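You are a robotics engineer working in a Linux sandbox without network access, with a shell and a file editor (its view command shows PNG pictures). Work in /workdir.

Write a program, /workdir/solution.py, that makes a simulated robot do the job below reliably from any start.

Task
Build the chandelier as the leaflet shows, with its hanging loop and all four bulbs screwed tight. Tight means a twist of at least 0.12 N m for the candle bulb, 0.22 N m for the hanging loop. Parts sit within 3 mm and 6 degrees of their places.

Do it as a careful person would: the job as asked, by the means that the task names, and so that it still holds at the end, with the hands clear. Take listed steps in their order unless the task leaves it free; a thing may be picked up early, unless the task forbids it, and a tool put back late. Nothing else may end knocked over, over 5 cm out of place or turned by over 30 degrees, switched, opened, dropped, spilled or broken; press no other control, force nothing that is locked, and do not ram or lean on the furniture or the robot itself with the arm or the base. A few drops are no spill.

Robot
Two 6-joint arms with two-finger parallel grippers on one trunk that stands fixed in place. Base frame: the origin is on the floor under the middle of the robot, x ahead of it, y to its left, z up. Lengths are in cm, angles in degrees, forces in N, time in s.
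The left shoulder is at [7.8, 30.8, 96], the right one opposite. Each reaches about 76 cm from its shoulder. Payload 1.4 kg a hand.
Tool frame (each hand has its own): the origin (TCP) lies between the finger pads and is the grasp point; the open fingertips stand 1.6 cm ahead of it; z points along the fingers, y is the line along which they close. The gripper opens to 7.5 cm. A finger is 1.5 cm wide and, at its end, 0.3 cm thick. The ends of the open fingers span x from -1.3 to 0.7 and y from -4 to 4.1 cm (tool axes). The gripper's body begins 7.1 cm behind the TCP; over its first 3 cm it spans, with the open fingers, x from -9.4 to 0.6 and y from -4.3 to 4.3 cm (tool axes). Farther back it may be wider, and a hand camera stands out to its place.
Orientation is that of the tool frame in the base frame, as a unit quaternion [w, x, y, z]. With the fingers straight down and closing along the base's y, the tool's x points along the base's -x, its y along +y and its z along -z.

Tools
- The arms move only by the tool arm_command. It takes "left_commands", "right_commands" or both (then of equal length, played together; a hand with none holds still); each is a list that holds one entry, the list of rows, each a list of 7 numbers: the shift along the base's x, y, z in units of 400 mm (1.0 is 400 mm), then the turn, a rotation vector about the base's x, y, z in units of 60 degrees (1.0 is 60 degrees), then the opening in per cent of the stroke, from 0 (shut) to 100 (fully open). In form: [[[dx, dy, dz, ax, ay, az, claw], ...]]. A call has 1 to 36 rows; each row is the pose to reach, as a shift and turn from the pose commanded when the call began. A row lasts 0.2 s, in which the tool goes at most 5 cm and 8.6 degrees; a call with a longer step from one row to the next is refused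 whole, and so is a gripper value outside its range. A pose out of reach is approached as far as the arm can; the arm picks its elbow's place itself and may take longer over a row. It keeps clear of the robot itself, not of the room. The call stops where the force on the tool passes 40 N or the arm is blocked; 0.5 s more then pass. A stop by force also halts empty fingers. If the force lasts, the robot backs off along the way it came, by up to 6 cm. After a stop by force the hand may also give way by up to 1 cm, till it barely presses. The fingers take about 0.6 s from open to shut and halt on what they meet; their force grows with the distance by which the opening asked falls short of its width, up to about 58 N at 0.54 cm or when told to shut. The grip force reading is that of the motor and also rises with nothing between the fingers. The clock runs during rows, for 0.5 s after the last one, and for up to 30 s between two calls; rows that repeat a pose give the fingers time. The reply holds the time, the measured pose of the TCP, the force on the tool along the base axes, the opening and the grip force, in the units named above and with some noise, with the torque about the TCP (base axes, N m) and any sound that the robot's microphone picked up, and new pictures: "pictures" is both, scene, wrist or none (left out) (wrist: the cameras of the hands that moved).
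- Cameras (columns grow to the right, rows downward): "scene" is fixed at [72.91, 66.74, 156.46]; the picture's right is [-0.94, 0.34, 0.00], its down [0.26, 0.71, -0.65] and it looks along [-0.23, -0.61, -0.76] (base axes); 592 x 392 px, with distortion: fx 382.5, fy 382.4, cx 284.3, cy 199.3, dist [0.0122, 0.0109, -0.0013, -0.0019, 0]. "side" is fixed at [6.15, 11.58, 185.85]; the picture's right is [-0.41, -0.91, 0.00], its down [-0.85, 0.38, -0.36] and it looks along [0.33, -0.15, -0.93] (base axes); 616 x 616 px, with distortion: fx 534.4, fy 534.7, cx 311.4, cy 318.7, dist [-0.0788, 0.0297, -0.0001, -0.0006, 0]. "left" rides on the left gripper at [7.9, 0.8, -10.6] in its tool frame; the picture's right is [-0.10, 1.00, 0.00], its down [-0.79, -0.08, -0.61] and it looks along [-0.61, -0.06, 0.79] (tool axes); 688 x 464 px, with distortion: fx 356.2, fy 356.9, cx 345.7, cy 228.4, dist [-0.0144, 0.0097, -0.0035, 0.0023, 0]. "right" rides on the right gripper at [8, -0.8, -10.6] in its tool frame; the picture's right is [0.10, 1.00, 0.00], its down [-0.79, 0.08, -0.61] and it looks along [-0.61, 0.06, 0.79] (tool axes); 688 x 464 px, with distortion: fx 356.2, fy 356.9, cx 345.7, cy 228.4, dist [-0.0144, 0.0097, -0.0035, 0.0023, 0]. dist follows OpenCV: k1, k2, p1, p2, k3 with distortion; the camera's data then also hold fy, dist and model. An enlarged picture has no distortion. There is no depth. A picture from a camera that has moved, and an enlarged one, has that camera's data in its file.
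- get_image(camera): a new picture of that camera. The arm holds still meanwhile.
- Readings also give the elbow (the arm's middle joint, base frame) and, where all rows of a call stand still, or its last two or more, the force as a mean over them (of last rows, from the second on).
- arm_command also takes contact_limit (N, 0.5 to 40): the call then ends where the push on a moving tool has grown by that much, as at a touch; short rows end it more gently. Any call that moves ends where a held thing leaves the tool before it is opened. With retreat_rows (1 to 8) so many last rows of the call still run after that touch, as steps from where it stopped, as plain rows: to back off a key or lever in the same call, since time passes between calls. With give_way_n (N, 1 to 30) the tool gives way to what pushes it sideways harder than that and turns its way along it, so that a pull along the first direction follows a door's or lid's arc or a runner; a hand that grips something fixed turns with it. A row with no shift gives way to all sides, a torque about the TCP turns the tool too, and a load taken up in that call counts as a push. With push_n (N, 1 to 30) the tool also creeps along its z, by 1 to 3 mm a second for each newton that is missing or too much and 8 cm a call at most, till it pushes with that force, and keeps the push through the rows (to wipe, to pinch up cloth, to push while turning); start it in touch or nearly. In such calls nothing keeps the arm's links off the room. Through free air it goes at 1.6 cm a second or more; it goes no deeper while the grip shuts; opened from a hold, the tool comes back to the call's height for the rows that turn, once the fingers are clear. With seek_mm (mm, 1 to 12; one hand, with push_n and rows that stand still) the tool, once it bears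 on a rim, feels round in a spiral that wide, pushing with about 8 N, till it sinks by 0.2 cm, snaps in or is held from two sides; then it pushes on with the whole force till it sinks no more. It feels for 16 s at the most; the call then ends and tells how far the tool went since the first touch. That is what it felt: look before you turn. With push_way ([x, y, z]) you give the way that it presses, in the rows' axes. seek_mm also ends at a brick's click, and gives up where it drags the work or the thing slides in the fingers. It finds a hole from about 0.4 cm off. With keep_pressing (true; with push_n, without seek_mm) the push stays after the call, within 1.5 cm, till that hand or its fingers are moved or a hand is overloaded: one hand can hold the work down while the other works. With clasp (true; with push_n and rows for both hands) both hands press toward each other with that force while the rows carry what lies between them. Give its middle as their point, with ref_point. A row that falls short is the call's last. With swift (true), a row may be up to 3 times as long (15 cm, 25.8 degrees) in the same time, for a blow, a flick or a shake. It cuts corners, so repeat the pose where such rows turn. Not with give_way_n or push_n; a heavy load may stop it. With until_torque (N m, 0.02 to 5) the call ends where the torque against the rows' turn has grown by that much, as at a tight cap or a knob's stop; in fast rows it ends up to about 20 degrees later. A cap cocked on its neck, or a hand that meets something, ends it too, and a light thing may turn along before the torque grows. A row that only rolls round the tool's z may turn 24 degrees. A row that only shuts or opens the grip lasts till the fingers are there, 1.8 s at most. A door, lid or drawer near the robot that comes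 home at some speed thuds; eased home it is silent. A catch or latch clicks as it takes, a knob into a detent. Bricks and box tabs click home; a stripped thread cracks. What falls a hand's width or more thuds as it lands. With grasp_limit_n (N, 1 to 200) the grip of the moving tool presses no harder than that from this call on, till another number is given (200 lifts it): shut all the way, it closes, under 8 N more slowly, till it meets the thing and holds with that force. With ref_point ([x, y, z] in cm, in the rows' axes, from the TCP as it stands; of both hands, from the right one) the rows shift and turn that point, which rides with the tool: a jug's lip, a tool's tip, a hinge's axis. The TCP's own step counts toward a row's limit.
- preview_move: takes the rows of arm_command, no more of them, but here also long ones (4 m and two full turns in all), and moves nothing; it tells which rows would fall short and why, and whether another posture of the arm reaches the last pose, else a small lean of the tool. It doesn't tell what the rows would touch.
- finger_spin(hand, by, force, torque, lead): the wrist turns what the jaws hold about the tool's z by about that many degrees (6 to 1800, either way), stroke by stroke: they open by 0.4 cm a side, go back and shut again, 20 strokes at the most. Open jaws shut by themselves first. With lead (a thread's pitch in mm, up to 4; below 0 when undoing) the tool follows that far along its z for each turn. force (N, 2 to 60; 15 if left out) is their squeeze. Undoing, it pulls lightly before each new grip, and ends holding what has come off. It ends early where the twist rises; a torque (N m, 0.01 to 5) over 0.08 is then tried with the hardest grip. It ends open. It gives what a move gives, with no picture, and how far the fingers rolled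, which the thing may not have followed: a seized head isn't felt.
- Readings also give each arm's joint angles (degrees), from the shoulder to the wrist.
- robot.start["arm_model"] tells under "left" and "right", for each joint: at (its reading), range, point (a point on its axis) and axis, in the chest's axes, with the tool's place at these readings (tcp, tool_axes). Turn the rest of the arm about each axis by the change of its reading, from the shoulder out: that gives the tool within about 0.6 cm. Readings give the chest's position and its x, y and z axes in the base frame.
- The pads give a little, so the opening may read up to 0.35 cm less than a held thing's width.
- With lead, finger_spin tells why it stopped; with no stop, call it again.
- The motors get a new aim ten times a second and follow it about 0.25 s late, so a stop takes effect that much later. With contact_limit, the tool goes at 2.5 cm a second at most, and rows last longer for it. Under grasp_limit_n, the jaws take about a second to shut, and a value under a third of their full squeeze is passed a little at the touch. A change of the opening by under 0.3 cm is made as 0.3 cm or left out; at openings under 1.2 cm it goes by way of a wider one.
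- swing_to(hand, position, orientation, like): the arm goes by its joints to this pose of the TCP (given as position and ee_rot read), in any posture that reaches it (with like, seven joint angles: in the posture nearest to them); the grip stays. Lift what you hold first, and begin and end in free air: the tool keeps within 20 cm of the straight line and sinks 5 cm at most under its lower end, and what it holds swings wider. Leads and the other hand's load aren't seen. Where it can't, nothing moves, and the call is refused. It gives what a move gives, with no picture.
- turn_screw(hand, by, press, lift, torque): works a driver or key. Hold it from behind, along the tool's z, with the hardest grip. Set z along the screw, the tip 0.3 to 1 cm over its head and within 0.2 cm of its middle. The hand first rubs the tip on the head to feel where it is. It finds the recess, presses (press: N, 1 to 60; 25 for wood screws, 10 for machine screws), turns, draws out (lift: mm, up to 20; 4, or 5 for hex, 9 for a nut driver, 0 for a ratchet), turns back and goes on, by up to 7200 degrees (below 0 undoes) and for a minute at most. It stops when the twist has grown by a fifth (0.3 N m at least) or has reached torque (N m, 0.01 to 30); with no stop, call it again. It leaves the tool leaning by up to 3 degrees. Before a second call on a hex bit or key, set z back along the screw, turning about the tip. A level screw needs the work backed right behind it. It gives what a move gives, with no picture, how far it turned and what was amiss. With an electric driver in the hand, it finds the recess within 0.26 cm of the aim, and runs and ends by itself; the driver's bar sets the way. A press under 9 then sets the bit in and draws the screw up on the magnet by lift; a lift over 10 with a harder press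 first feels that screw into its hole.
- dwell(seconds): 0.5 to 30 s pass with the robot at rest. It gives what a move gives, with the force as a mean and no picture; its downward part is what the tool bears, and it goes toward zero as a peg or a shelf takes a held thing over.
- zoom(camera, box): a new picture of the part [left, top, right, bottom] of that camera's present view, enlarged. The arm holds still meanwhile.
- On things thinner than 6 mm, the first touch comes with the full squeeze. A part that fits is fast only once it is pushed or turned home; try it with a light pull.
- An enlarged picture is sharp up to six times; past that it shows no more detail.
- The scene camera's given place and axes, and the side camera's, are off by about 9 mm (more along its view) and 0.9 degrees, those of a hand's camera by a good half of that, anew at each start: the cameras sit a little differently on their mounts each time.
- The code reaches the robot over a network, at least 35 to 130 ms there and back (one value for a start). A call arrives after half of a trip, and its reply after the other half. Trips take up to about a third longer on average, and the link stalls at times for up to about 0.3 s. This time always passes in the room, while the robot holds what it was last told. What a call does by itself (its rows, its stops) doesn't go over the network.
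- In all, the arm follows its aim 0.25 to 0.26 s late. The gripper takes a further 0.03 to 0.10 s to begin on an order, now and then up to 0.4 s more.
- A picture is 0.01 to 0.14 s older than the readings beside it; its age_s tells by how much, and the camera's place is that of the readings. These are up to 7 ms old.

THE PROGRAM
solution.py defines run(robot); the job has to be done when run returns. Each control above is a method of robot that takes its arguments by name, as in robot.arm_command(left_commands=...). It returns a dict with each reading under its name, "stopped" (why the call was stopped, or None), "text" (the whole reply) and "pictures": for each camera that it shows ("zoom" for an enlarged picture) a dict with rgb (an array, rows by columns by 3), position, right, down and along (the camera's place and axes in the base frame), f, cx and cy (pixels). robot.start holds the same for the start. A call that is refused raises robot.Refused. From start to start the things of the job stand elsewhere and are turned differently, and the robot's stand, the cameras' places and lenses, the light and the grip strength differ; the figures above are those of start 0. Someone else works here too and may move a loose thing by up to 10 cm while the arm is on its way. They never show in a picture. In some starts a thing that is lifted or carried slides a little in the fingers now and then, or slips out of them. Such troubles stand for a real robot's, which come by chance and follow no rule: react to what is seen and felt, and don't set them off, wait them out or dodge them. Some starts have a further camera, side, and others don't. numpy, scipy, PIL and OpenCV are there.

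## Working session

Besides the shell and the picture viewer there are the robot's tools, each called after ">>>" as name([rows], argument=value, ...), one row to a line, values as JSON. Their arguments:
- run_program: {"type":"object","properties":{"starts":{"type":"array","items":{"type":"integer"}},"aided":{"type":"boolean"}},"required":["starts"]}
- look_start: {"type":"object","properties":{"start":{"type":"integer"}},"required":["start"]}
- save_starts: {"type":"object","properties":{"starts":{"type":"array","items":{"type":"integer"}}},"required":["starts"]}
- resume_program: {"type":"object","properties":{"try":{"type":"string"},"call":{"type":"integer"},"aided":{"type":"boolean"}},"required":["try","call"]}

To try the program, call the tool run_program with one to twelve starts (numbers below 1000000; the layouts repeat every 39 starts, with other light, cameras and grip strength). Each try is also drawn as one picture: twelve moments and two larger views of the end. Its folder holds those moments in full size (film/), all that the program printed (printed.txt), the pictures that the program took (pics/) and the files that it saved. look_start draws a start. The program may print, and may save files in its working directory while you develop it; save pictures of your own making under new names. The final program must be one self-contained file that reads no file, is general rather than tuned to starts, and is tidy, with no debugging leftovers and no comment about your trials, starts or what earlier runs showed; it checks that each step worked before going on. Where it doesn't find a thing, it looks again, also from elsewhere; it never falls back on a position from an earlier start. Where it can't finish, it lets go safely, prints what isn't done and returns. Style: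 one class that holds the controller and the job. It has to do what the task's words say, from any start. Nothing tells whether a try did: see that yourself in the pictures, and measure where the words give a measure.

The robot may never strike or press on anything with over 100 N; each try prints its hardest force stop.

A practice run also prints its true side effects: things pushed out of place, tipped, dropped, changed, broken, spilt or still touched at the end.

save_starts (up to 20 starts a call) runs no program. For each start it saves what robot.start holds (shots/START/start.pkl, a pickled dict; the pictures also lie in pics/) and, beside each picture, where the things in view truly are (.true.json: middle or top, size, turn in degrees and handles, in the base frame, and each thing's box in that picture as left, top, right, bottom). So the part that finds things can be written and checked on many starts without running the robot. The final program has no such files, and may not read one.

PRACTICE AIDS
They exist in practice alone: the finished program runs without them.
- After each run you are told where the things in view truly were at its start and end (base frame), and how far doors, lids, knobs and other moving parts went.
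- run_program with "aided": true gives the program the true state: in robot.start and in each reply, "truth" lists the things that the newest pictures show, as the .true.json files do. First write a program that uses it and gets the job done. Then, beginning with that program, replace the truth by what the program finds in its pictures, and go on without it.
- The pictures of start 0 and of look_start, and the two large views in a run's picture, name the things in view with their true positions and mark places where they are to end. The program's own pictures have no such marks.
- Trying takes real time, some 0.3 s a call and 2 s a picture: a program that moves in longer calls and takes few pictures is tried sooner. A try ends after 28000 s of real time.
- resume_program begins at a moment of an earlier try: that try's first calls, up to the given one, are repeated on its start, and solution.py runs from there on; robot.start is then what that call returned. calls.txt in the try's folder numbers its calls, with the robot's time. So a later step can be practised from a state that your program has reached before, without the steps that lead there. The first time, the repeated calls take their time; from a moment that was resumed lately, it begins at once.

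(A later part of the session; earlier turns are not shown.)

```bash
cd /workdir; ls -la src dev; wc -l src/*; cat src/a_geom.py src/b_shape.py
```

```text
dev:
total 191584
drwxr-xr-x 3 agent agent      4096 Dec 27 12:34 .
drwxr-xr-x 9 agent agent      4096 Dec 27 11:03 ..
-rw-r--r-- 1 agent agent      1687 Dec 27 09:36 CAL.pkl
-rw-r--r-- 1 agent agent      1382 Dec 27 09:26 P.json
-rw-r--r-- 1 agent agent      2072 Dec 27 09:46 P2.json
drwxr-xr-x 2 agent agent      4096 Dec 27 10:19 __pycache__
-rw-r--r-- 1 agent agent      8852 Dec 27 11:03 base.py
-rw-r--r-- 1 agent agent       449 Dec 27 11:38 build.py
-rw-r--r-- 1 agent agent    162636 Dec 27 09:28 cal1.pkl
-rw-r--r-- 1 agent agent      2713 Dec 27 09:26 cal1.py
-rw-r--r-- 1 agent agent    182833 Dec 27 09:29 cal1b.pkl
-rw-r--r-- 1 agent agent      1775 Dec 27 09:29 cal2.py
-rw-r--r-- 1 agent agent      2472 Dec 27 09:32 cal3.py
-rw-r--r-- 1 agent agent      1373 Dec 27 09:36 cal4.py
-rw-r--r-- 1 agent agent      1176 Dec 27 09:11 e1.py
-rw-r--r-- 1 agent agent      1432 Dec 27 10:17 e10.py
-rw-r--r-- 1 agent agent      1331 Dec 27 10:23 e11.py
-rw-r--r-- 1 agent agent      1131 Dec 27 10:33 e12.py
-rw-r--r-- 1 agent agent      2126 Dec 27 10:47 e13.py
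-rw-r--r-- 1 agent agent      1131 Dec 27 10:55 e14.py
-rw-r--r-- 1 agent agent      1517 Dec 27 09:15 e2.py
-rw-r--r-- 1 agent agent      2378 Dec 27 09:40 e3.py
-rw-r--r-- 1 agent agent       792 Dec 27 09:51 e4.py
-rw-r--r-- 1 agent agent      1230 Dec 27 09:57 e5.py
-rw-r--r-- 1 agent agent       526 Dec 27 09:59 e6.py
-rw-r--r-- 1 agent agent      1387 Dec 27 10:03 e7.py
-rw-r--r-- 1 agent agent      1351 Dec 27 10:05 e8.py
-rw-r--r-- 1 agent agent      1067 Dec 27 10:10 e9.py
-rw-r--r-- 1 agent agent       344 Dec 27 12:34 ed.py
-rw-r--r-- 1 agent agent      1579 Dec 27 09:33 fr1.py
-rw-r--r-- 1 agent agent      1332 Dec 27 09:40 h1.py
-rw-r--r-- 1 agent agent       404 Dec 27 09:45 h2.py
-rw-r--r-- 1 agent agent      3939 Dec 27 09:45 h3.py
-rw-r--r-- 1 agent agent      1598 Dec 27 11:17 k1.py
-rw-r--r-- 1 agent agent       963 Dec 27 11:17 k2.py
-rw-r--r-- 1 agent agent      1642 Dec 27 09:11 kin0.py
-rw-r--r-- 1 agent agent      1887 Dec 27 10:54 lag1.py
-rw-r--r-- 1 agent agent       361 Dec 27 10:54 lag2.py
-rw-r--r-- 1 agent agent      1316 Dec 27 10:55 lag3.py
-rw-r--r-- 1 agent agent      3467 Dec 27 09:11 lib.py
-rw-r--r-- 1 agent agent    901304 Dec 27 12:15 m1.png
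-rw-r--r-- 1 agent agent      1169 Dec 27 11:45 m1.py
-rw-r--r-- 1 agent agent   1809232 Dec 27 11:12 m2.png
-rw-r--r-- 1 agent agent       817 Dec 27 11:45 m2.py
-rw-r--r-- 1 agent agent       763 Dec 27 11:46 m3.py
-rw-r--r-- 1 agent agent 192836883 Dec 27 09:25 meas1.pkl
-rw-r--r-- 1 agent agent      3490 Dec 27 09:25 meas1.py
-rw-r--r-- 1 agent agent      2994 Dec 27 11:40 mock.py
-rw-r--r-- 1 agent agent       834 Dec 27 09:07 mont.py
-rw-r--r-- 1 agent agent        46 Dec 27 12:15 resume.txt
-rw-r--r-- 1 agent agent      3325 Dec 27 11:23 sd1.py
-rw-r--r-- 1 agent agent      3109 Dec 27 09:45 shapes0.py
-rw-r--r-- 1 agent agent       633 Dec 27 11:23 survey.pkl
-rw-r--r-- 1 agent agent       830 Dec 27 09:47 t1.py
-rw-r--r-- 1 agent agent       541 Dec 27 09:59 t2.py
-rw-r--r-- 1 agent agent       726 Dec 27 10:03 t3.py
-rw-r--r-- 1 agent agent       257 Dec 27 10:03 t4.py
-rw-r--r-- 1 agent agent      2127 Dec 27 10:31 t5.py
-rw-r--r-- 1 agent agent       664 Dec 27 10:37 t6.py
-rw-r--r-- 1 agent agent      1037 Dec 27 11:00 t7.py
-rw-r--r-- 1 agent agent       612 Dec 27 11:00 t8.py
-rw-r--r-- 1 agent agent      5543 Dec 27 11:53 tail.py
-rw-r--r-- 1 agent agent      5403 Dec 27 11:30 v1.py
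-rw-r--r-- 1 agent agent      1230 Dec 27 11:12 v2.py
-rw-r--r-- 1 agent agent      1551 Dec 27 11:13 v3.py
-rw-r--r-- 1 agent agent      1509 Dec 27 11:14 v4.py
-rw-r--r-- 1 agent agent       987 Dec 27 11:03 vis.py
-rw-r--r-- 1 agent agent       954 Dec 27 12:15 x1.py

src:
total 136
drwxr-xr-x 2 agent agent  4096 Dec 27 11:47 .
drwxr-xr-x 9 agent agent  4096 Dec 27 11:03 ..
-rw-r--r-- 1 agent agent  2238 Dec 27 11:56 a_geom.py
-rw-r--r-- 1 agent agent  9484 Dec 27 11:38 b_shape.py
-rw-r--r-- 1 agent agent 11342 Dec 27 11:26 c_see.py
-rw-r--r-- 1 agent agent  6236 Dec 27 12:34 d_arm.py
-rw-r--r-- 1 agent agent  9027 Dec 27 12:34 e_parts.py
-rw-r--r-- 1 agent agent 14601 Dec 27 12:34 f_map.py
-rw-r--r-- 1 agent agent  6783 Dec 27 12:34 g_room.py
-rw-r--r-- 1 agent agent  8458 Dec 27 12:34 h_control.py
-rw-r--r-- 1 agent agent  9686 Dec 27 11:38 i_look.py
-rw-r--r-- 1 agent agent 14518 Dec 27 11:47 j_plan.py
-rw-r--r-- 1 agent agent 10825 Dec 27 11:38 k_skills.py
-rw-r--r-- 1 agent agent  3966 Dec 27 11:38 l_job.py
    84 src/a_geom.py
   183 src/b_shape.py
   215 src/c_see.py
   127 src/d_arm.py
   172 src/e_parts.py
   267 src/f_map.py
   119 src/g_room.py
   160 src/h_control.py
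   174 src/i_look.py
   208 src/j_plan.py
   202 src/k_skills.py
    88 src/l_job.py
  1999 total
import functools
import itertools
from types import SimpleNamespace as Record

import cv2
import numpy as np
from scipy.optimize import linear_sum_assignment
from scipy.spatial import ConvexHull
from scipy.spatial.transform import Rotation

# ---------------------------------------------------------------- poses

X, Y, Z = np.eye(3)
DOWN = np.diag([-1.0, 1.0, -1.0])


def turn(vector):
    """Rotation matrix of a rotation vector in degrees."""
    return cv2.Rodrigues(np.radians(np.asarray(vector, float)))[0]


def turn_of(matrix):
    """Rotation vector in degrees of a rotation matrix."""
    return np.degrees(Rotation.from_matrix(matrix[:3, :3]).as_rotvec())


def pose(place=(0, 0, 0), axes=None):
    result = np.eye(4)
    result[:3, 3] = place
    if axes is not None:
        result[:3, :3] = axes
    return result


def inverse(frame):
    return pose(-frame[:3, :3].T @ frame[:3, 3], frame[:3, :3].T)


def carry(frame, points):
    return np.asarray(points, float) @ frame[:3, :3].T + frame[:3, 3]


def nudge(frame, step):
    """Shift a frame by step[:3] and turn it about its own origin by step[3:], both in outer axes."""
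    return pose(frame[:3, 3] + step[:3], turn(step[3:]) @ frame[:3, :3])


def raised(frames, height):
    return pose(height * Z) @ frames


def spun(frame, point, angle):
    """A frame turned about the vertical through a point."""
    return pose(point, turn(Z * angle)) @ pose(-np.asarray(point)) @ frame


def gap(frame, reference):
    """The step that nudges the reference onto the frame."""
    return np.r_[frame[:3, 3] - reference[:3, 3], turn_of(frame[:3, :3] @ reference[:3, :3].T)]


def length(vector):
    return float(np.linalg.norm(vector))


def unit(vectors):
    vectors = np.asarray(vectors, float)
    return vectors / np.maximum(np.linalg.norm(vectors, axis=-1, keepdims=True), 1e-12)


def heading(vector):
    return float(np.degrees(np.arctan2(vector[1], vector[0])))


def wrap(angle, period=360.0):
    return (angle + period / 2) % period - period / 2


def swing(start, end):
    """The least rotation that takes one direction to another."""
    axis = np.cross(start, end)
    return turn(unit(axis) * np.degrees(np.arctan2(length(axis), np.dot(start, end))))


# ---------------------------------------------------------------- shapes

CELL = 0.025
FIELD_CELL, FIELD_REACH = 0.1, 9.0


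def ring(radius, z, count=None):
    """Edge samples of a circle about z: point, tangent, way out of the material, and bluntness.

    A blunt edge shows only where it is part of the outline."""
    count = count or int(np.clip(radius * 20, 12, 84))
    angle = np.arange(count) * 2 * np.pi / count
    out = np.c_[np.cos(angle), np.sin(angle), np.zeros(count)]
    return np.c_[radius * out + z * Z, np.cross(Z, out), out, np.zeros(count)]


def line(start, end, out, count):
    share = (np.arange(count)[:, None] + 0.7) / (count + 0.4)
    start, end = np.asarray(start, float), np.asarray(end, float)
    return np.c_[start + share * (end - start), np.tile(np.r_[unit(end - start), out, 0], (count, 1))]


def placed(edges, frame):
    axes = frame[:3, :3].T
    return np.c_[carry(frame, edges[:, :3]), edges[:, 3:6] @ axes, edges[:, 6:9] @ axes, edges[:, 9]]


def distance_field(profile):
    """Signed distances from a profile on a grid over (z, r), and the z at which the grid begins."""
    low = profile[:, 1].min() - FIELD_REACH
    z, r = np.mgrid[low:profile[:, 1].max() + FIELD_REACH:FIELD_CELL, 0:profile[:, 0].max() + FIELD_REACH:FIELD_CELL]
    spots = np.stack([r + 1e-6, z + 1e-6], -1)
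    distance, inside = np.full(r.shape, FIELD_REACH), np.zeros(r.shape, bool)
    for start, end in zip(profile, np.roll(profile, -1, 0)):
        side, away = end - start, spots - start
        if start[0] + end[0] > 0:
            nearest = np.clip(away @ side / (side @ side), 0, 1)[..., None] * side
            distance = np.minimum(distance, np.linalg.norm(away - nearest, axis=-1))
        if side[1]:
            share = away[..., 1] / side[1]
            inside ^= (share >= 0) & (share < 1) & (away[..., 0] < share * side[0])
    return np.where(inside, -distance, distance).astype(np.float32), low


def lathe(profile, creases, frame=np.eye(4)):
    """A solid of revolution. Its (r, z) profile runs anticlockwise; creases number its sharp corners."""
    profile = np.array(profile, float)
    sides = np.roll(profile, -1, 0) - profile
    normals = unit(np.c_[sides[:, 1], -sides[:, 0]])
    edges, flanks = [np.zeros((0, 10))], []
    for i, (corner, side, normal) in enumerate(zip(profile, sides, normals)):
        out = unit(normal + normals[i - 1])
        if i in creases or corner[0] > 0.2 and 0.9 < out @ normal < 0.999:
            edge = ring(*corner)
            edge[:, 6:9] = out[0] * edge[:, 6:9] + out[1] * Z
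            edge[:, 9] = 0 if i in creases else out @ normal
            edges.append(edge)
        if abs(normal[0]) > 0.2 and corner[0] + side[0] / 2 > 1e-6:
            count = int(np.clip(round(length(side) * 3.5), 1, 24))
            flanks += [np.r_[corner + side * (k + 0.5) / count, normal] for k in range(count)]
    low = profile[:, 1].min() - 2 * CELL
    cells = (profile - [0, low]) / CELL
    mask = np.zeros((int(cells[:, 1].max()) + 4, int(cells[:, 0].max()) + 4), np.uint8)
    cv2.fillPoly(mask, [np.round(cells * 16).astype(np.int32)], 1, shift=4)
    field, field_low = distance_field(profile)
    skin = [ring(r, z, 24)[:, :3] for corner, side in zip(profile, sides)
            for r, z in corner + side * np.arange(0, 1, 1 / np.ceil(length(side)))[:, None]]
    body = Record(frame=frame, back=inverse(frame), flanks=np.array(flanks), low=low, mask=mask > 0,
                  field=field, field_low=field_low)
    return Record(edges=placed(np.vstack(edges), frame), lathes=[body], hulls=[], skin=carry(frame, np.vstack(skin)))


def hull(corners):
    """A convex solid that hides and bumps, without edges to look for."""
    corners = np.array(corners, float)
    planes = ConvexHull(corners).equations
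    planes = planes[np.unique(planes.round(4), axis=0, return_index=True)[1]]
    return Record(edges=np.zeros((0, 10)), lathes=[], hulls=[planes], skin=corners)


def box(low, high, spacing=0.4):
    corners = np.array(list(itertools.product(*zip(low, high))), float)
    signs = np.array(list(itertools.product((-1, 1), repeat=3)))
    edges = []
    for a, b in itertools.combinations(range(8), 2):
        if np.abs(signs[a] - signs[b]).sum() == 2:
            count = int(np.clip(round(length(corners[a] - corners[b]) / spacing), 1, 24))
            edges.append(line(corners[a], corners[b], unit(signs[a] + signs[b]), count))
    edges = np.vstack(edges)
    return Record(edges=edges, lathes=[], hulls=hull(corners).hulls, skin=np.vstack([corners, edges[:, :3]]))


def marks(*edges, frame=np.eye(4)):
    """Edges drawn on a face: the rim of a pocket or a change of colour."""
    return Record(edges=placed(np.vstack(edges), frame), lathes=[], hulls=[], skin=np.zeros((0, 3)))


def union(*pieces):
    """A shape made of pieces, with a thinned set of points on its skin and a ball that holds it."""
    skin = np.vstack([piece.skin for piece in pieces])
    middle = (skin.min(0) + skin.max(0)) / 2
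    skin = skin[np.argsort(-np.linalg.norm(skin - middle, axis=1), kind="stable")]
    skin = skin[np.sort(np.unique(np.round((skin - middle) / 1.1), axis=0, return_index=True)[1])]
    return Record(edges=np.vstack([piece.edges for piece in pieces]),
                  lathes=[body for piece in pieces for body in piece.lathes],
                  hulls=[planes for piece in pieces for planes in piece.hulls],
                  skin=skin, middle=middle, radius=length(skin[0] - middle), aspects={})


def moved(shape, frame):
    back = inverse(frame)
    lathes = [Record(**{**vars(body), "frame": frame @ body.frame, "back": body.back @ back}) for body in shape.lathes]
    return Record(edges=placed(shape.edges, frame), lathes=lathes, hulls=[planes @ back for planes in shape.hulls],
                  skin=carry(frame, shape.skin))


def distance_to(shape, points):
    """How far points in the shape's frame lie outside it, up to the reach of its fields."""
    result = np.full(len(points), FIELD_REACH)
    for planes in shape.hulls:
        result = np.minimum(result, (points @ planes[:, :3].T + planes[:, 3]).max(1))
    for body in shape.lathes:
        local = carry(body.back, points)
        rows, columns = body.field.shape
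        column = np.minimum(np.hypot(local[:, 0], local[:, 1]) / FIELD_CELL + 0.5, columns - 1).astype(int)
        row = np.clip((local[:, 2] - body.field_low) / FIELD_CELL + 0.5, 0, rows - 1).astype(int)
        result = np.minimum(result, body.field[row, column])
    return result


def hides(shape, points, eye):
    """Which points the shape hides from the eye, all in the shape's frame."""
    hidden = np.zeros(len(points), bool)
    for planes in shape.hulls:
        depth = points @ planes[:, :3].T + planes[:, 3]
        rate = (eye - points) @ planes[:, :3].T
        cross = -depth / np.where(np.abs(rate) < 1e-9, 1e-9, rate)
        hidden |= np.where(rate < 0, cross, 0).max(1).clip(0) < np.where(rate >= 0, cross, 1).min(1).clip(None, 1)
    for body in shape.lathes:
        start = carry(body.back, points)
        way = unit(carry(body.back, eye) - start)
        radius, height = body.mask.shape[1] * CELL, body.mask.shape[0] * CELL
        flat = np.maximum((way[:, :2] ** 2).sum(1), 1e-9)
        nearest = -(start[:, :2] * way[:, :2]).sum(1) / flat
        inside = radius ** 2 - ((start[:, :2] + nearest[:, None] * way[:, :2]) ** 2).sum(1)
        half = np.sqrt(np.maximum(inside, 0) / flat)
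        slope = np.where(np.abs(way[:, 2]) < 1e-9, 1e-9, way[:, 2])
        ends = np.sort((body.low + np.array([0, height]) - start[:, 2:]) / slope[:, None], 1)
        enter = np.maximum(np.maximum(nearest - half, ends[:, 0]), 0)
        leave = np.minimum(nearest + half, ends[:, 1])
        some = np.flatnonzero((leave > enter) & ~hidden)
        along = enter[some, None] + (leave - enter)[some, None] * np.linspace(0.01, 0.99, 40)
        probe = start[some, None] + along[..., None] * way[some, None]
        column = np.minimum(np.hypot(probe[..., 0], probe[..., 1]) / CELL + 0.5, body.mask.shape[1] - 1).astype(int)
        row = np.clip((probe[..., 2] - body.low) / CELL + 0.5, 0, body.mask.shape[0] - 1).astype(int)
        hidden[some] = body.mask[row, column].any(1)
    return hidden


def contour(shape, eye):
    """Points on the shape's edges and outline, the normals of their planes of sight, and which are seen."""
    edges = shape.edges
    points, outs = [edges[:, :3]], [edges[:, 6:9]]
    normals = [unit(np.cross(edges[:, 3:6], edges[:, :3] - eye))]
    valid = [np.abs((normals[0] * outs[0]).sum(1)) >= edges[:, 9]]
    for body in shape.lathes:
        local = carry(body.back, eye)
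        r, z, nr, nz = body.flanks.T
        cosine = (nr * r - nz * (local[2] - z)) / (nr * max(length(local[:2]), 1e-6))
        for sign in (1, -1):
            angle = np.arctan2(local[1], local[0]) + sign * np.arccos(np.clip(cosine, -1, 1))
            c, s = np.cos(angle), np.sin(angle)
            normal = np.c_[nr * c, nr * s, nz] @ body.frame[:3, :3].T
            points.append(carry(body.frame, np.c_[r * c, r * s, z]))
            normals.append(normal)
            outs.append(normal)
            valid.append(np.abs(cosine) < 0.98)
    points, normals, outs, valid = map(np.concatenate, (points, normals, outs, valid))
    normals *= np.where((normals * outs).sum(1) < 0, -1, 1)[:, None]
    valid[valid] = ~hides(shape, (points + 0.05 * outs)[valid], eye)
    return points, normals, valid
```

```bash
cd /workdir; cat src/d_arm.py src/e_parts.py
```

```text
# ---------------------------------------------------------------- the arms

SIDE = {"left": 1, "right": -1}
OTHER = {"left": "right", "right": "left"}
LOWEST = np.array([-148.0, -88.0, 24.0, -88.0, 2.0, -118.0])
HIGHEST = np.array([173.0, 118.0, 175.0, 88.0, 178.0, 118.0])
UPPER_ARM, FOREARM, WRIST, HAND = 26.4, np.array([24.5, 0.0, 6.0]), 7.41, np.array([4.4, 0.0, 16.62])
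STROKE = 7.5
# The joints' stiffness (N m a radian), and how far friction makes them trail (degrees, and degrees per N m of load).
STIFFNESS = np.array([80.0, 80.0, 80.0, 10.0, 10.0, 10.0])
LAG, LAG_BY_LOAD = np.array([0.18, 0.12, 0.23, 0.13, 0.34, 0.22]), np.array([0.0, 0.072, 0.04, 0.316, 0.0, 0.0])
# The errors of an arm: joint zeros (6), shift (3) and tilt (2) of its foot, sag of the pitch joints (3),
# play of the first joint, shift (3) and turn (3) of the camera on its mount.
ERROR_MEAN = np.r_[np.zeros(11), 0.04, 0.1, 0.2, 0.135, np.zeros(6)]
ERROR_SPREAD = np.r_[0.5, 0.8, 1.2, 1.8, 1.4, 2.2, 0.8, 0.4, 0.5, 0.5, 1.2, 0.03, 0.1, 0.2, 0.02,
                     0.45, 0.45, 0.45, 0.35, 0.35, 0.35]


def about(axis, angles):
    """Rotation matrices about the x (0), y (1) or z (2) axis for an array of angles."""
    angles = np.radians(np.asarray(angles, float))
    result = np.zeros(angles.shape + (3, 3))
    i, j = (axis + 1) % 3, (axis + 2) % 3
    result[..., axis, axis] = 1
    result[..., i, i] = result[..., j, j] = np.cos(angles)
    result[..., j, i] = np.sin(angles)
    result[..., i, j] = -np.sin(angles)
    return result


def poses(places, axes):
    places, axes = np.asarray(places, float), np.asarray(axes, float)
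    result = np.zeros(np.broadcast_shapes(places.shape[:-1], axes.shape[:-2]) + (4, 4))
    result[..., :3, :3], result[..., :3, 3], result[..., 3, 3] = axes, places, 1
    return result


def foot(hand):
    return np.array([6.0, 30.0 * SIDE[hand], 96.0])


def links(hand, joints):
    """The frames of upper arm, forearm, wrist and tool for joint angles (any leading dimensions)."""
    q = np.moveaxis(np.asarray(joints, float), -1, 0)
    side = SIDE[hand]
    slew = about(2, -side * q[0])
    upper = slew @ about(1, q[1])
    fore = upper @ about(1, q[2] - 90)
    wrist = fore @ about(1, q[3] - 90)
    tool = wrist @ about(0, side * (q[4] - 90)) @ about(2, side * q[5]) @ DOWN
    shoulder = foot(hand) + 2.0 * slew[..., 0]
    elbow = shoulder + UPPER_ARM * upper[..., 2]
    pitch = elbow + fore @ FOREARM
    knuckle = pitch - WRIST * wrist[..., 2]
    return poses(shoulder, upper), poses(elbow, fore), poses(pitch, wrist), poses(knuckle + tool @ HAND, tool)


def joints_for(hand, tool):
    """Joint angles for tool poses; past the arm's reach the elbow's angle falls below its range."""
    side = SIDE[hand]
    knuckle = tool[..., :3, 3] - tool[..., :3, :3] @ HAND - foot(hand)
    slew = np.degrees(np.arctan2(knuckle[..., 1], knuckle[..., 0]))
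    local = about(2, -slew) @ tool[..., :3, :3] @ DOWN
    pitch = np.arctan2(local[..., 0, 2], local[..., 2, 2])
    yaw = -np.arcsin(np.clip(local[..., 1, 2], -1, 1))
    roll = np.arctan2(local[..., 1, 0], local[..., 1, 1])
    out = np.hypot(knuckle[..., 0], knuckle[..., 1]) - 2.0 + WRIST * np.sin(pitch)
    up = knuckle[..., 2] + WRIST * np.cos(pitch)
    span = np.hypot(out, up)
    cosine = (UPPER_ARM ** 2 + span ** 2 - FOREARM @ FOREARM) / (2 * UPPER_ARM * span)
    lean = np.arctan2(out, up) - np.arccos(np.clip(cosine, -1, 1))
    fore = np.arctan2(FOREARM[2], FOREARM[0]) - np.arctan2(up - UPPER_ARM * np.cos(lean), out - UPPER_ARM * np.sin(lean))
    angles = np.degrees([lean, fore - lean, pitch - fore, side * yaw, side * roll])
    return np.stack([-side * slew, angles[0], wrap(angles[1]) + 90, wrap(angles[2] + 90), angles[3] + 90, angles[4]], -1)


def joint_room(joints):
    return np.minimum(joints - LOWEST, HIGHEST - joints).min(-1)


def weight_torques(hand, joints):
    """The torques (N m) with which the arm's own weight loads its joints."""
    upper, fore, wrist, tool = links(hand, joints)
    places = [frame[..., :3, 3] for frame in (upper, fore, wrist)] + [tool[..., :3, 3] - tool[..., :3, :3] @ (HAND - 3 * Z)]
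    out = [(place * about(2, -SIDE[hand] * joints[..., 0])[..., 0]).sum(-1) * 0.098 for place in places]
    masses = [(1.4, (out[0] + out[1]) / 2), (0.9, (out[1] + out[2]) / 2), (0.4, out[2]), (0.9, out[3])]
    torques = np.zeros(np.shape(joints))
    for k, first in enumerate((0, 1, 3)):
        torques[..., k + 1] = sum(mass * (place - out[k]) for mass, place in masses[first:])
    return torques


def joint_errors(hand, joints, errors, play):
    """How far the joints truly stand from their readings."""
    return errors[:6] + np.r_[0, errors[11:14], 0, 0] * weight_torques(hand, joints) - np.eye(6)[0] * errors[14] * play


def joint_commands(hand, path, sides, loads):
    """What to command so that the soft joints follow a path from these sides under loads.

    A load is a point in the tool frame and the force (N, for each row or for all) that the tool exerts there."""
    changes = (links(hand, path[:, None] + np.eye(6))[3] - links(hand, path)[3][:, None])[..., :3, :]
    torques = sum(np.degrees((changes @ np.r_[point, 1] * force[..., None, :]).sum(-1)) / 100 for point, force in loads)
    lag = LAG + LAG_BY_LOAD * np.abs(weight_torques(hand, path) - torques)
    return np.clip(path + np.degrees(torques / STIFFNESS) + sides * lag, LOWEST - 1, HIGHEST + 1)


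def foot_error(hand, errors):
    return nudge(pose(foot(hand)), np.r_[errors[6:11], 0]) @ pose(-foot(hand))


def true_tool(hand, joints, errors, play=0.0):
    """Where the tool truly is at these joint readings."""
    return foot_error(hand, errors) @ links(hand, joints + joint_errors(hand, joints, errors, play))[3]


def readings_for(hand, tool, errors, play=0.0):
    """The joint readings at which the tool truly has these poses."""
    joints = joints_for(hand, inverse(foot_error(hand, errors)) @ tool)
    return joints - joint_errors(hand, joints - errors[:6], errors, play)


def aim(yaw, tilt=0.0, lean=0.0):
    """Tool axes: fingers down, tilted forward along the heading yaw, and leant about that heading."""
    return about(2, yaw) @ about(0, lean) @ about(1, -np.asarray(tilt)) @ DOWN


# ---------------------------------------------------------------- the kit

TABLE = 74.0
ON_TABLE = (1.0, 1.0, 0.01, 0.02, 0.02, 10.0)
HUB_TOP, STEM_TOP, SLOT_AT = 3.56, 18.4, 3.0
TUBE_AT, TUBE_TOP, TENON_FOOT = 9.6, 12.2, 1.5
RACK_TOP, RACK_PITCH, BLOCK_TOP, BLOCK_HOLE_AT = 0.6, 5.2, 1.9, 3.2
PIN = 1.39
RACK_PLACES = [pose([0, (k - 1.5) * RACK_PITCH, RACK_TOP]) for k in range(4)]
BLOCK_HOLES = [pose(turn(Z * 90 * k) @ (X + Y) * BLOCK_HOLE_AT) for k in range(4)]


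def lying(along, height, dip, roll=0.0):
    """The rest of a part on its side: the point along its axis lies at this height and the axis dips toward x."""
    return pose(height * Z, turn(Y * (90 + dip)) @ turn(Z * roll)) @ pose(-along * Z)


def upturned(height):
    return pose(height * Z, turn(X * 180))


def kind(name, count, shape, rests, period=0, grips=(), squeeze=40, weight=0.0, tip=(0, 0, 0), peg=False, fallen=(),
         tone=(0.0, 9.0), yaws=None):
    """A sort of thing. It looks the same when turned about its z by the period, or by any angle if that is 0.

    It is found in one of its rests, or in a fallen one after a mishap. A grip is the point on an upright axis
    where the pads meet it, how far ahead of the TCP that lies, and its width there. Squeeze and weight are in N.
    The tip is the middle of the face that meets its seat first: the end of a peg, or else the mouth of a bore.
    The tone bounds its lightness as a share of the table's, and the yaws how it may be turned.
    """
    return Record(name=name, count=count, shape=shape, rests=rests, period=period, grips=grips, squeeze=squeeze,
                  weight=weight, tip=np.array(tip, float), peg=peg, fallen=list(fallen), tone=tone, yaws=yaws, grasps=None)


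def hub_shape():
    corners = [(SLOT_AT + 1.03 * a, 0.63 * b, HUB_TOP) for a, b in ((-1, -1), (1, -1), (1, 1), (-1, 1))]
    slot = [line(corners[k - 1], corners[k], Z, 8 if k % 2 else 5) for k in range(4)]
    return union(lathe([(0, 0), (5.17, 0), (5.17, HUB_TOP), (0, HUB_TOP)], [1, 2]),
                 lathe([(0, HUB_TOP), (0.49, HUB_TOP), (0.49, STEM_TOP - 1.2), (0.49, STEM_TOP - 0.6), (0.49, STEM_TOP),
                        (0, STEM_TOP)], []), marks(ring(0.49, STEM_TOP, 20)),
                 *[marks(*slot, frame=pose(axes=turn(Z * 90 * k))) for k in range(4)])


def arm_shape():
    tube = pose(TUBE_AT * X)
    profile = [(0, 0), (0.88, 0), (0.88, 5.17), (1.35, 5.17), (1.35, 5.57), (0.88, 5.57), (0.88, TUBE_TOP),
               (0.62, TUBE_TOP), (0.62, 10.9), (0, 10.9)]
    return union(lathe(profile, [1, 3, 4, 5, 6, 7], tube), marks(ring(0.88, 10.6), frame=tube),
                 box((-0.95, -0.575, 3.65), (TUBE_AT, 0.575, 4.75)), box((-1.0, -0.57, TENON_FOOT), (1.0, 0.57, 3.65)))


def loop_shape():
    angles = np.radians(np.arange(15, 360, 30))
    return union(lathe([(0.55, 0), (1.36, 0), (1.36, 2.0), (0, 2.0), (0, 1.3), (0.55, 1.3)], [0, 1, 2]),
                 lathe(np.c_[1.68 + 0.37 * np.cos(angles), 0.37 * np.sin(angles)], [], pose(3.58 * Z, turn(X * 90))))


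def block_shape():
    hole = ring(0.67, BLOCK_TOP)
    hole[:, 6:9] = Z
    return union(box((-5.5, -5.5, 0), (5.5, 5.5, BLOCK_TOP)), *[marks(hole, frame=place) for place in BLOCK_HOLES])


def rack_shape():
    pockets = [hull(list(itertools.product((-1.8, 1.8), (y - 1.4, y + 1.4), (0, 3.0))))
               for y in (np.arange(4) - 1.5) * RACK_PITCH]
    return union(box((-2.5, -10.3, 0), (10.8, 10.3, RACK_TOP)), *pockets)


def round_shape(profile, creases):
    return union(lathe(profile, creases))


STANDING = [np.eye(4)]
HUB = kind("hub", 1, hub_shape(), STANDING, 90, [((0, 0, z), 0.0, 0.98) for z in (13.5, 16.0, 9.0)], 200)
ARM = kind("arm", 4, arm_shape(), [pose(RACK_TOP * Z - 5 * X)], 360,
           [((TUBE_AT, 0, 10.2), 0.0, 1.76), ((TUBE_AT, 0, 11.0), 0.3, 1.76)], 200, 1.3, TENON_FOOT * Z, True,
           [lying(5.4, 1.1, 0.0, roll) for roll in (90, -90)])
COVER = kind("hub cover", 1,
             round_shape([(0.57, 0), (4.39, 0), (4.39, 0.39), (1.6, 1.3), (1.6, 3.0), (0.57, 3.0)], [1, 2, 3, 4, 5]),
             STANDING, 0, [((0, 0, 2.4), 0.7, 3.2)], weight=1.0)
COLUMN = kind("oak column", 1,
              round_shape([(0.57, 0), (1.21, 0), (1.74, 1.46), (2.0, 2.92), (1.61, 5.36), (1.2, 7.8), (0.57, 7.8)],
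                          [0, 1, 5, 6]),
              STANDING, 0, [((0, 0, 2.92), 0.2, 4.0)], weight=0.4, fallen=[lying(2.92, 2.0, 9.0)])
COLLAR = kind("brass collar", 1, round_shape([(0.57, 0), (1.8, 0), (1.8, 1.09), (0.9, 1.6), (0.57, 1.6)], [0, 1, 2, 4]),
              STANDING, 0, [((0, 0, 0.9), 0.9, 3.6), ((0, 0, 1.1), 1.0, 3.6)], weight=0.4)
LOOP = kind("hanging loop", 1, loop_shape(), [lying(2.5, 1.11, 15.7, 90.0)], 180, [((0, 0, 0.85), 0.5, 2.72)],
            weight=0.4, fallen=STANDING, tone=(0.0, 0.58))
CUP = kind("candle cup", 4,
           round_shape([(0.97, 0), (2.32, 0), (2.65, 0.75), (2.65, 1.7), (2.34, 1.7), (2.34, 1.2), (0.97, 1.2)],
                       [0, 1, 3, 4, 5, 6]),
           STANDING, 0, [((0, 0, 1.3), 0.7, 5.3)], weight=0.4)
SLEEVE = kind("candle sleeve", 4, round_shape([(0.97, 0), (1.25, 0), (1.25, 5.2), (0.97, 5.2)], [0, 1, 2, 3]),
              STANDING, 0, [((0, 0, 3.0), 0.0, 2.5)], 20, 0.1, fallen=[lying(2.6, 1.25, 0.0)])
BULB = kind("candle bulb", 4,
            round_shape([(0, 0), (0.5, 0), (0.5, PIN), (0.9, PIN), (1.455, 2.78), (1.67, 4.0), (1.62, 5.2), (1.31, 6.5),
                         (0.77, 8.0), (0.15, 9.1), (0, 9.1)], [1, 2, 3]),
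            [lying(4.5, 1.64, 2.6)], 0, [((0, 0, 4.4), 0.4, 3.34), ((0, 0, 4.4), 0.9, 3.34)], 25, 0.25, peg=True,
            tone=(0.7, 9.0))
BLOCK = kind("bulb block", 1, block_shape(), STANDING, 90)
RACK = kind("rack", 1, rack_shape(), STANDING, 360)
FULL_RACK = kind("rack of arms", 1, union(RACK.shape, *[moved(ARM.shape, place) for place in RACK_PLACES]),
                 [pose(-5 * X)], 360)
LEAFLET = kind("leaflet", 1, union(box((0, -21.1, 0), (0.3, 21.1, 31.4), 1.5)), [pose(0.2 * Z, turn(Y * 30))], 360,
               yaws=(-16, 16))
AT_START = (HUB, FULL_RACK, COVER, COLUMN, COLLAR, LOOP, CUP, SLEEVE, BULB, BLOCK)


def seat(sort, base, frame, mouth, drops=(), twist=0.0):
    """A part's place in the frame of its base, which is the hub or the part on another seat.

    The part first meets the base when it is higher by the mouth. It is let go at one of the drops above its place,
    or, with a twist (N m) to reach, where its thread begins."""
    return Record(kind=sort, base=base, frame=frame, mouth=mouth, drops=drops or (mouth - 0.5,), twist=twist,
                  part=None, done=False)


def leaflet_steps():
    """The seats in the leaflet's order, step by step."""
    def on_stem(sort, height, *more):
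        return [seat(sort, None, pose(height * Z), STEM_TOP - height, *more)]

    def on_tubes(sort, height, *more):
        return [seat(sort, arm, pose([TUBE_AT, 0, height]), TUBE_TOP - height, *more) for arm in arms]

    arms = [seat(ARM, None, pose(axes=turn(Z * 90 * k)) @ pose(SLOT_AT * X), HUB_TOP - TENON_FOOT, (0.15,)) for k in range(4)]
    return [arms, on_stem(COVER, 4.75, (0.8, 2.6, 4.4)), on_stem(COLUMN, 7.75, (0.5, 2.2)), on_stem(COLLAR, 15.55, (0.4,)),
            on_stem(LOOP, 17.15, (), 0.22), on_tubes(CUP, 5.57, (0.5, 1.8)), on_tubes(SLEEVE, 6.77, (0.5, 1.8)),
            on_tubes(BULB, TUBE_TOP - 1.36, (), 0.12)]


def thing(sort, frame, holder=None):
    """A thing of a kind: loose, standing in a holder, or on a seat of the chandelier."""
    return Record(kind=sort, shape=sort.shape, frame=frame, holder=holder, seat=None, rating=0.0, sightings=0.0)


def middle_of(item):
    return carry(item.frame, item.shape.middle)


def overlap(one, other):
    """How deep two things lie in each other; below zero, about how far they are apart."""
    apart = length(middle_of(one) - middle_of(other)) - one.shape.radius - other.shape.radius
    if apart > FIELD_REACH or one.holder is other or other.holder is one:
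        return -FIELD_REACH
    return -min(distance_to(b.shape, carry(inverse(b.frame) @ a.frame, np.vstack([a.shape.skin, a.shape.middle]))).min()
                for a, b in ((one, other), (other, one)))


def is_upright(frame):
    return abs(frame[2, 2]) > 0.95


def is_round(sort, frame):
    """Whether turning the thing about the vertical changes nothing."""
    return not sort.period and is_upright(frame)


# ---------------------------------------------------------------- the hands

MOUNT = {"left": pose([7.952, 0.755, -10.654], turn([-28.4, -31.38, 91.76])),
         "right": pose([7.961, -0.774, -10.623], turn([-30.57, -27.7, 81.11]))}


def hand_shape(opening):
    """What the hand hides from its own camera."""
    finger = np.array([(-0.8, 0, 1.7), (0.9, 0, 1.7), (0.9, 0.7, 1.7), (-0.8, 0.7, 1.7), (0.9, 0, -7), (0.9, 3.3, -7),
                       (-9.5, 0, -5.3), (-9.5, 3, -5.3), (0.9, 1.2, -1.3)]) + (opening / 2 - 0.15) * Y
    return union(hull(finger), hull(finger * (1, -1, 1)), hull(list(itertools.product((-9.6, 0.8), (-7, 7), (-6.3, -12)))))
```

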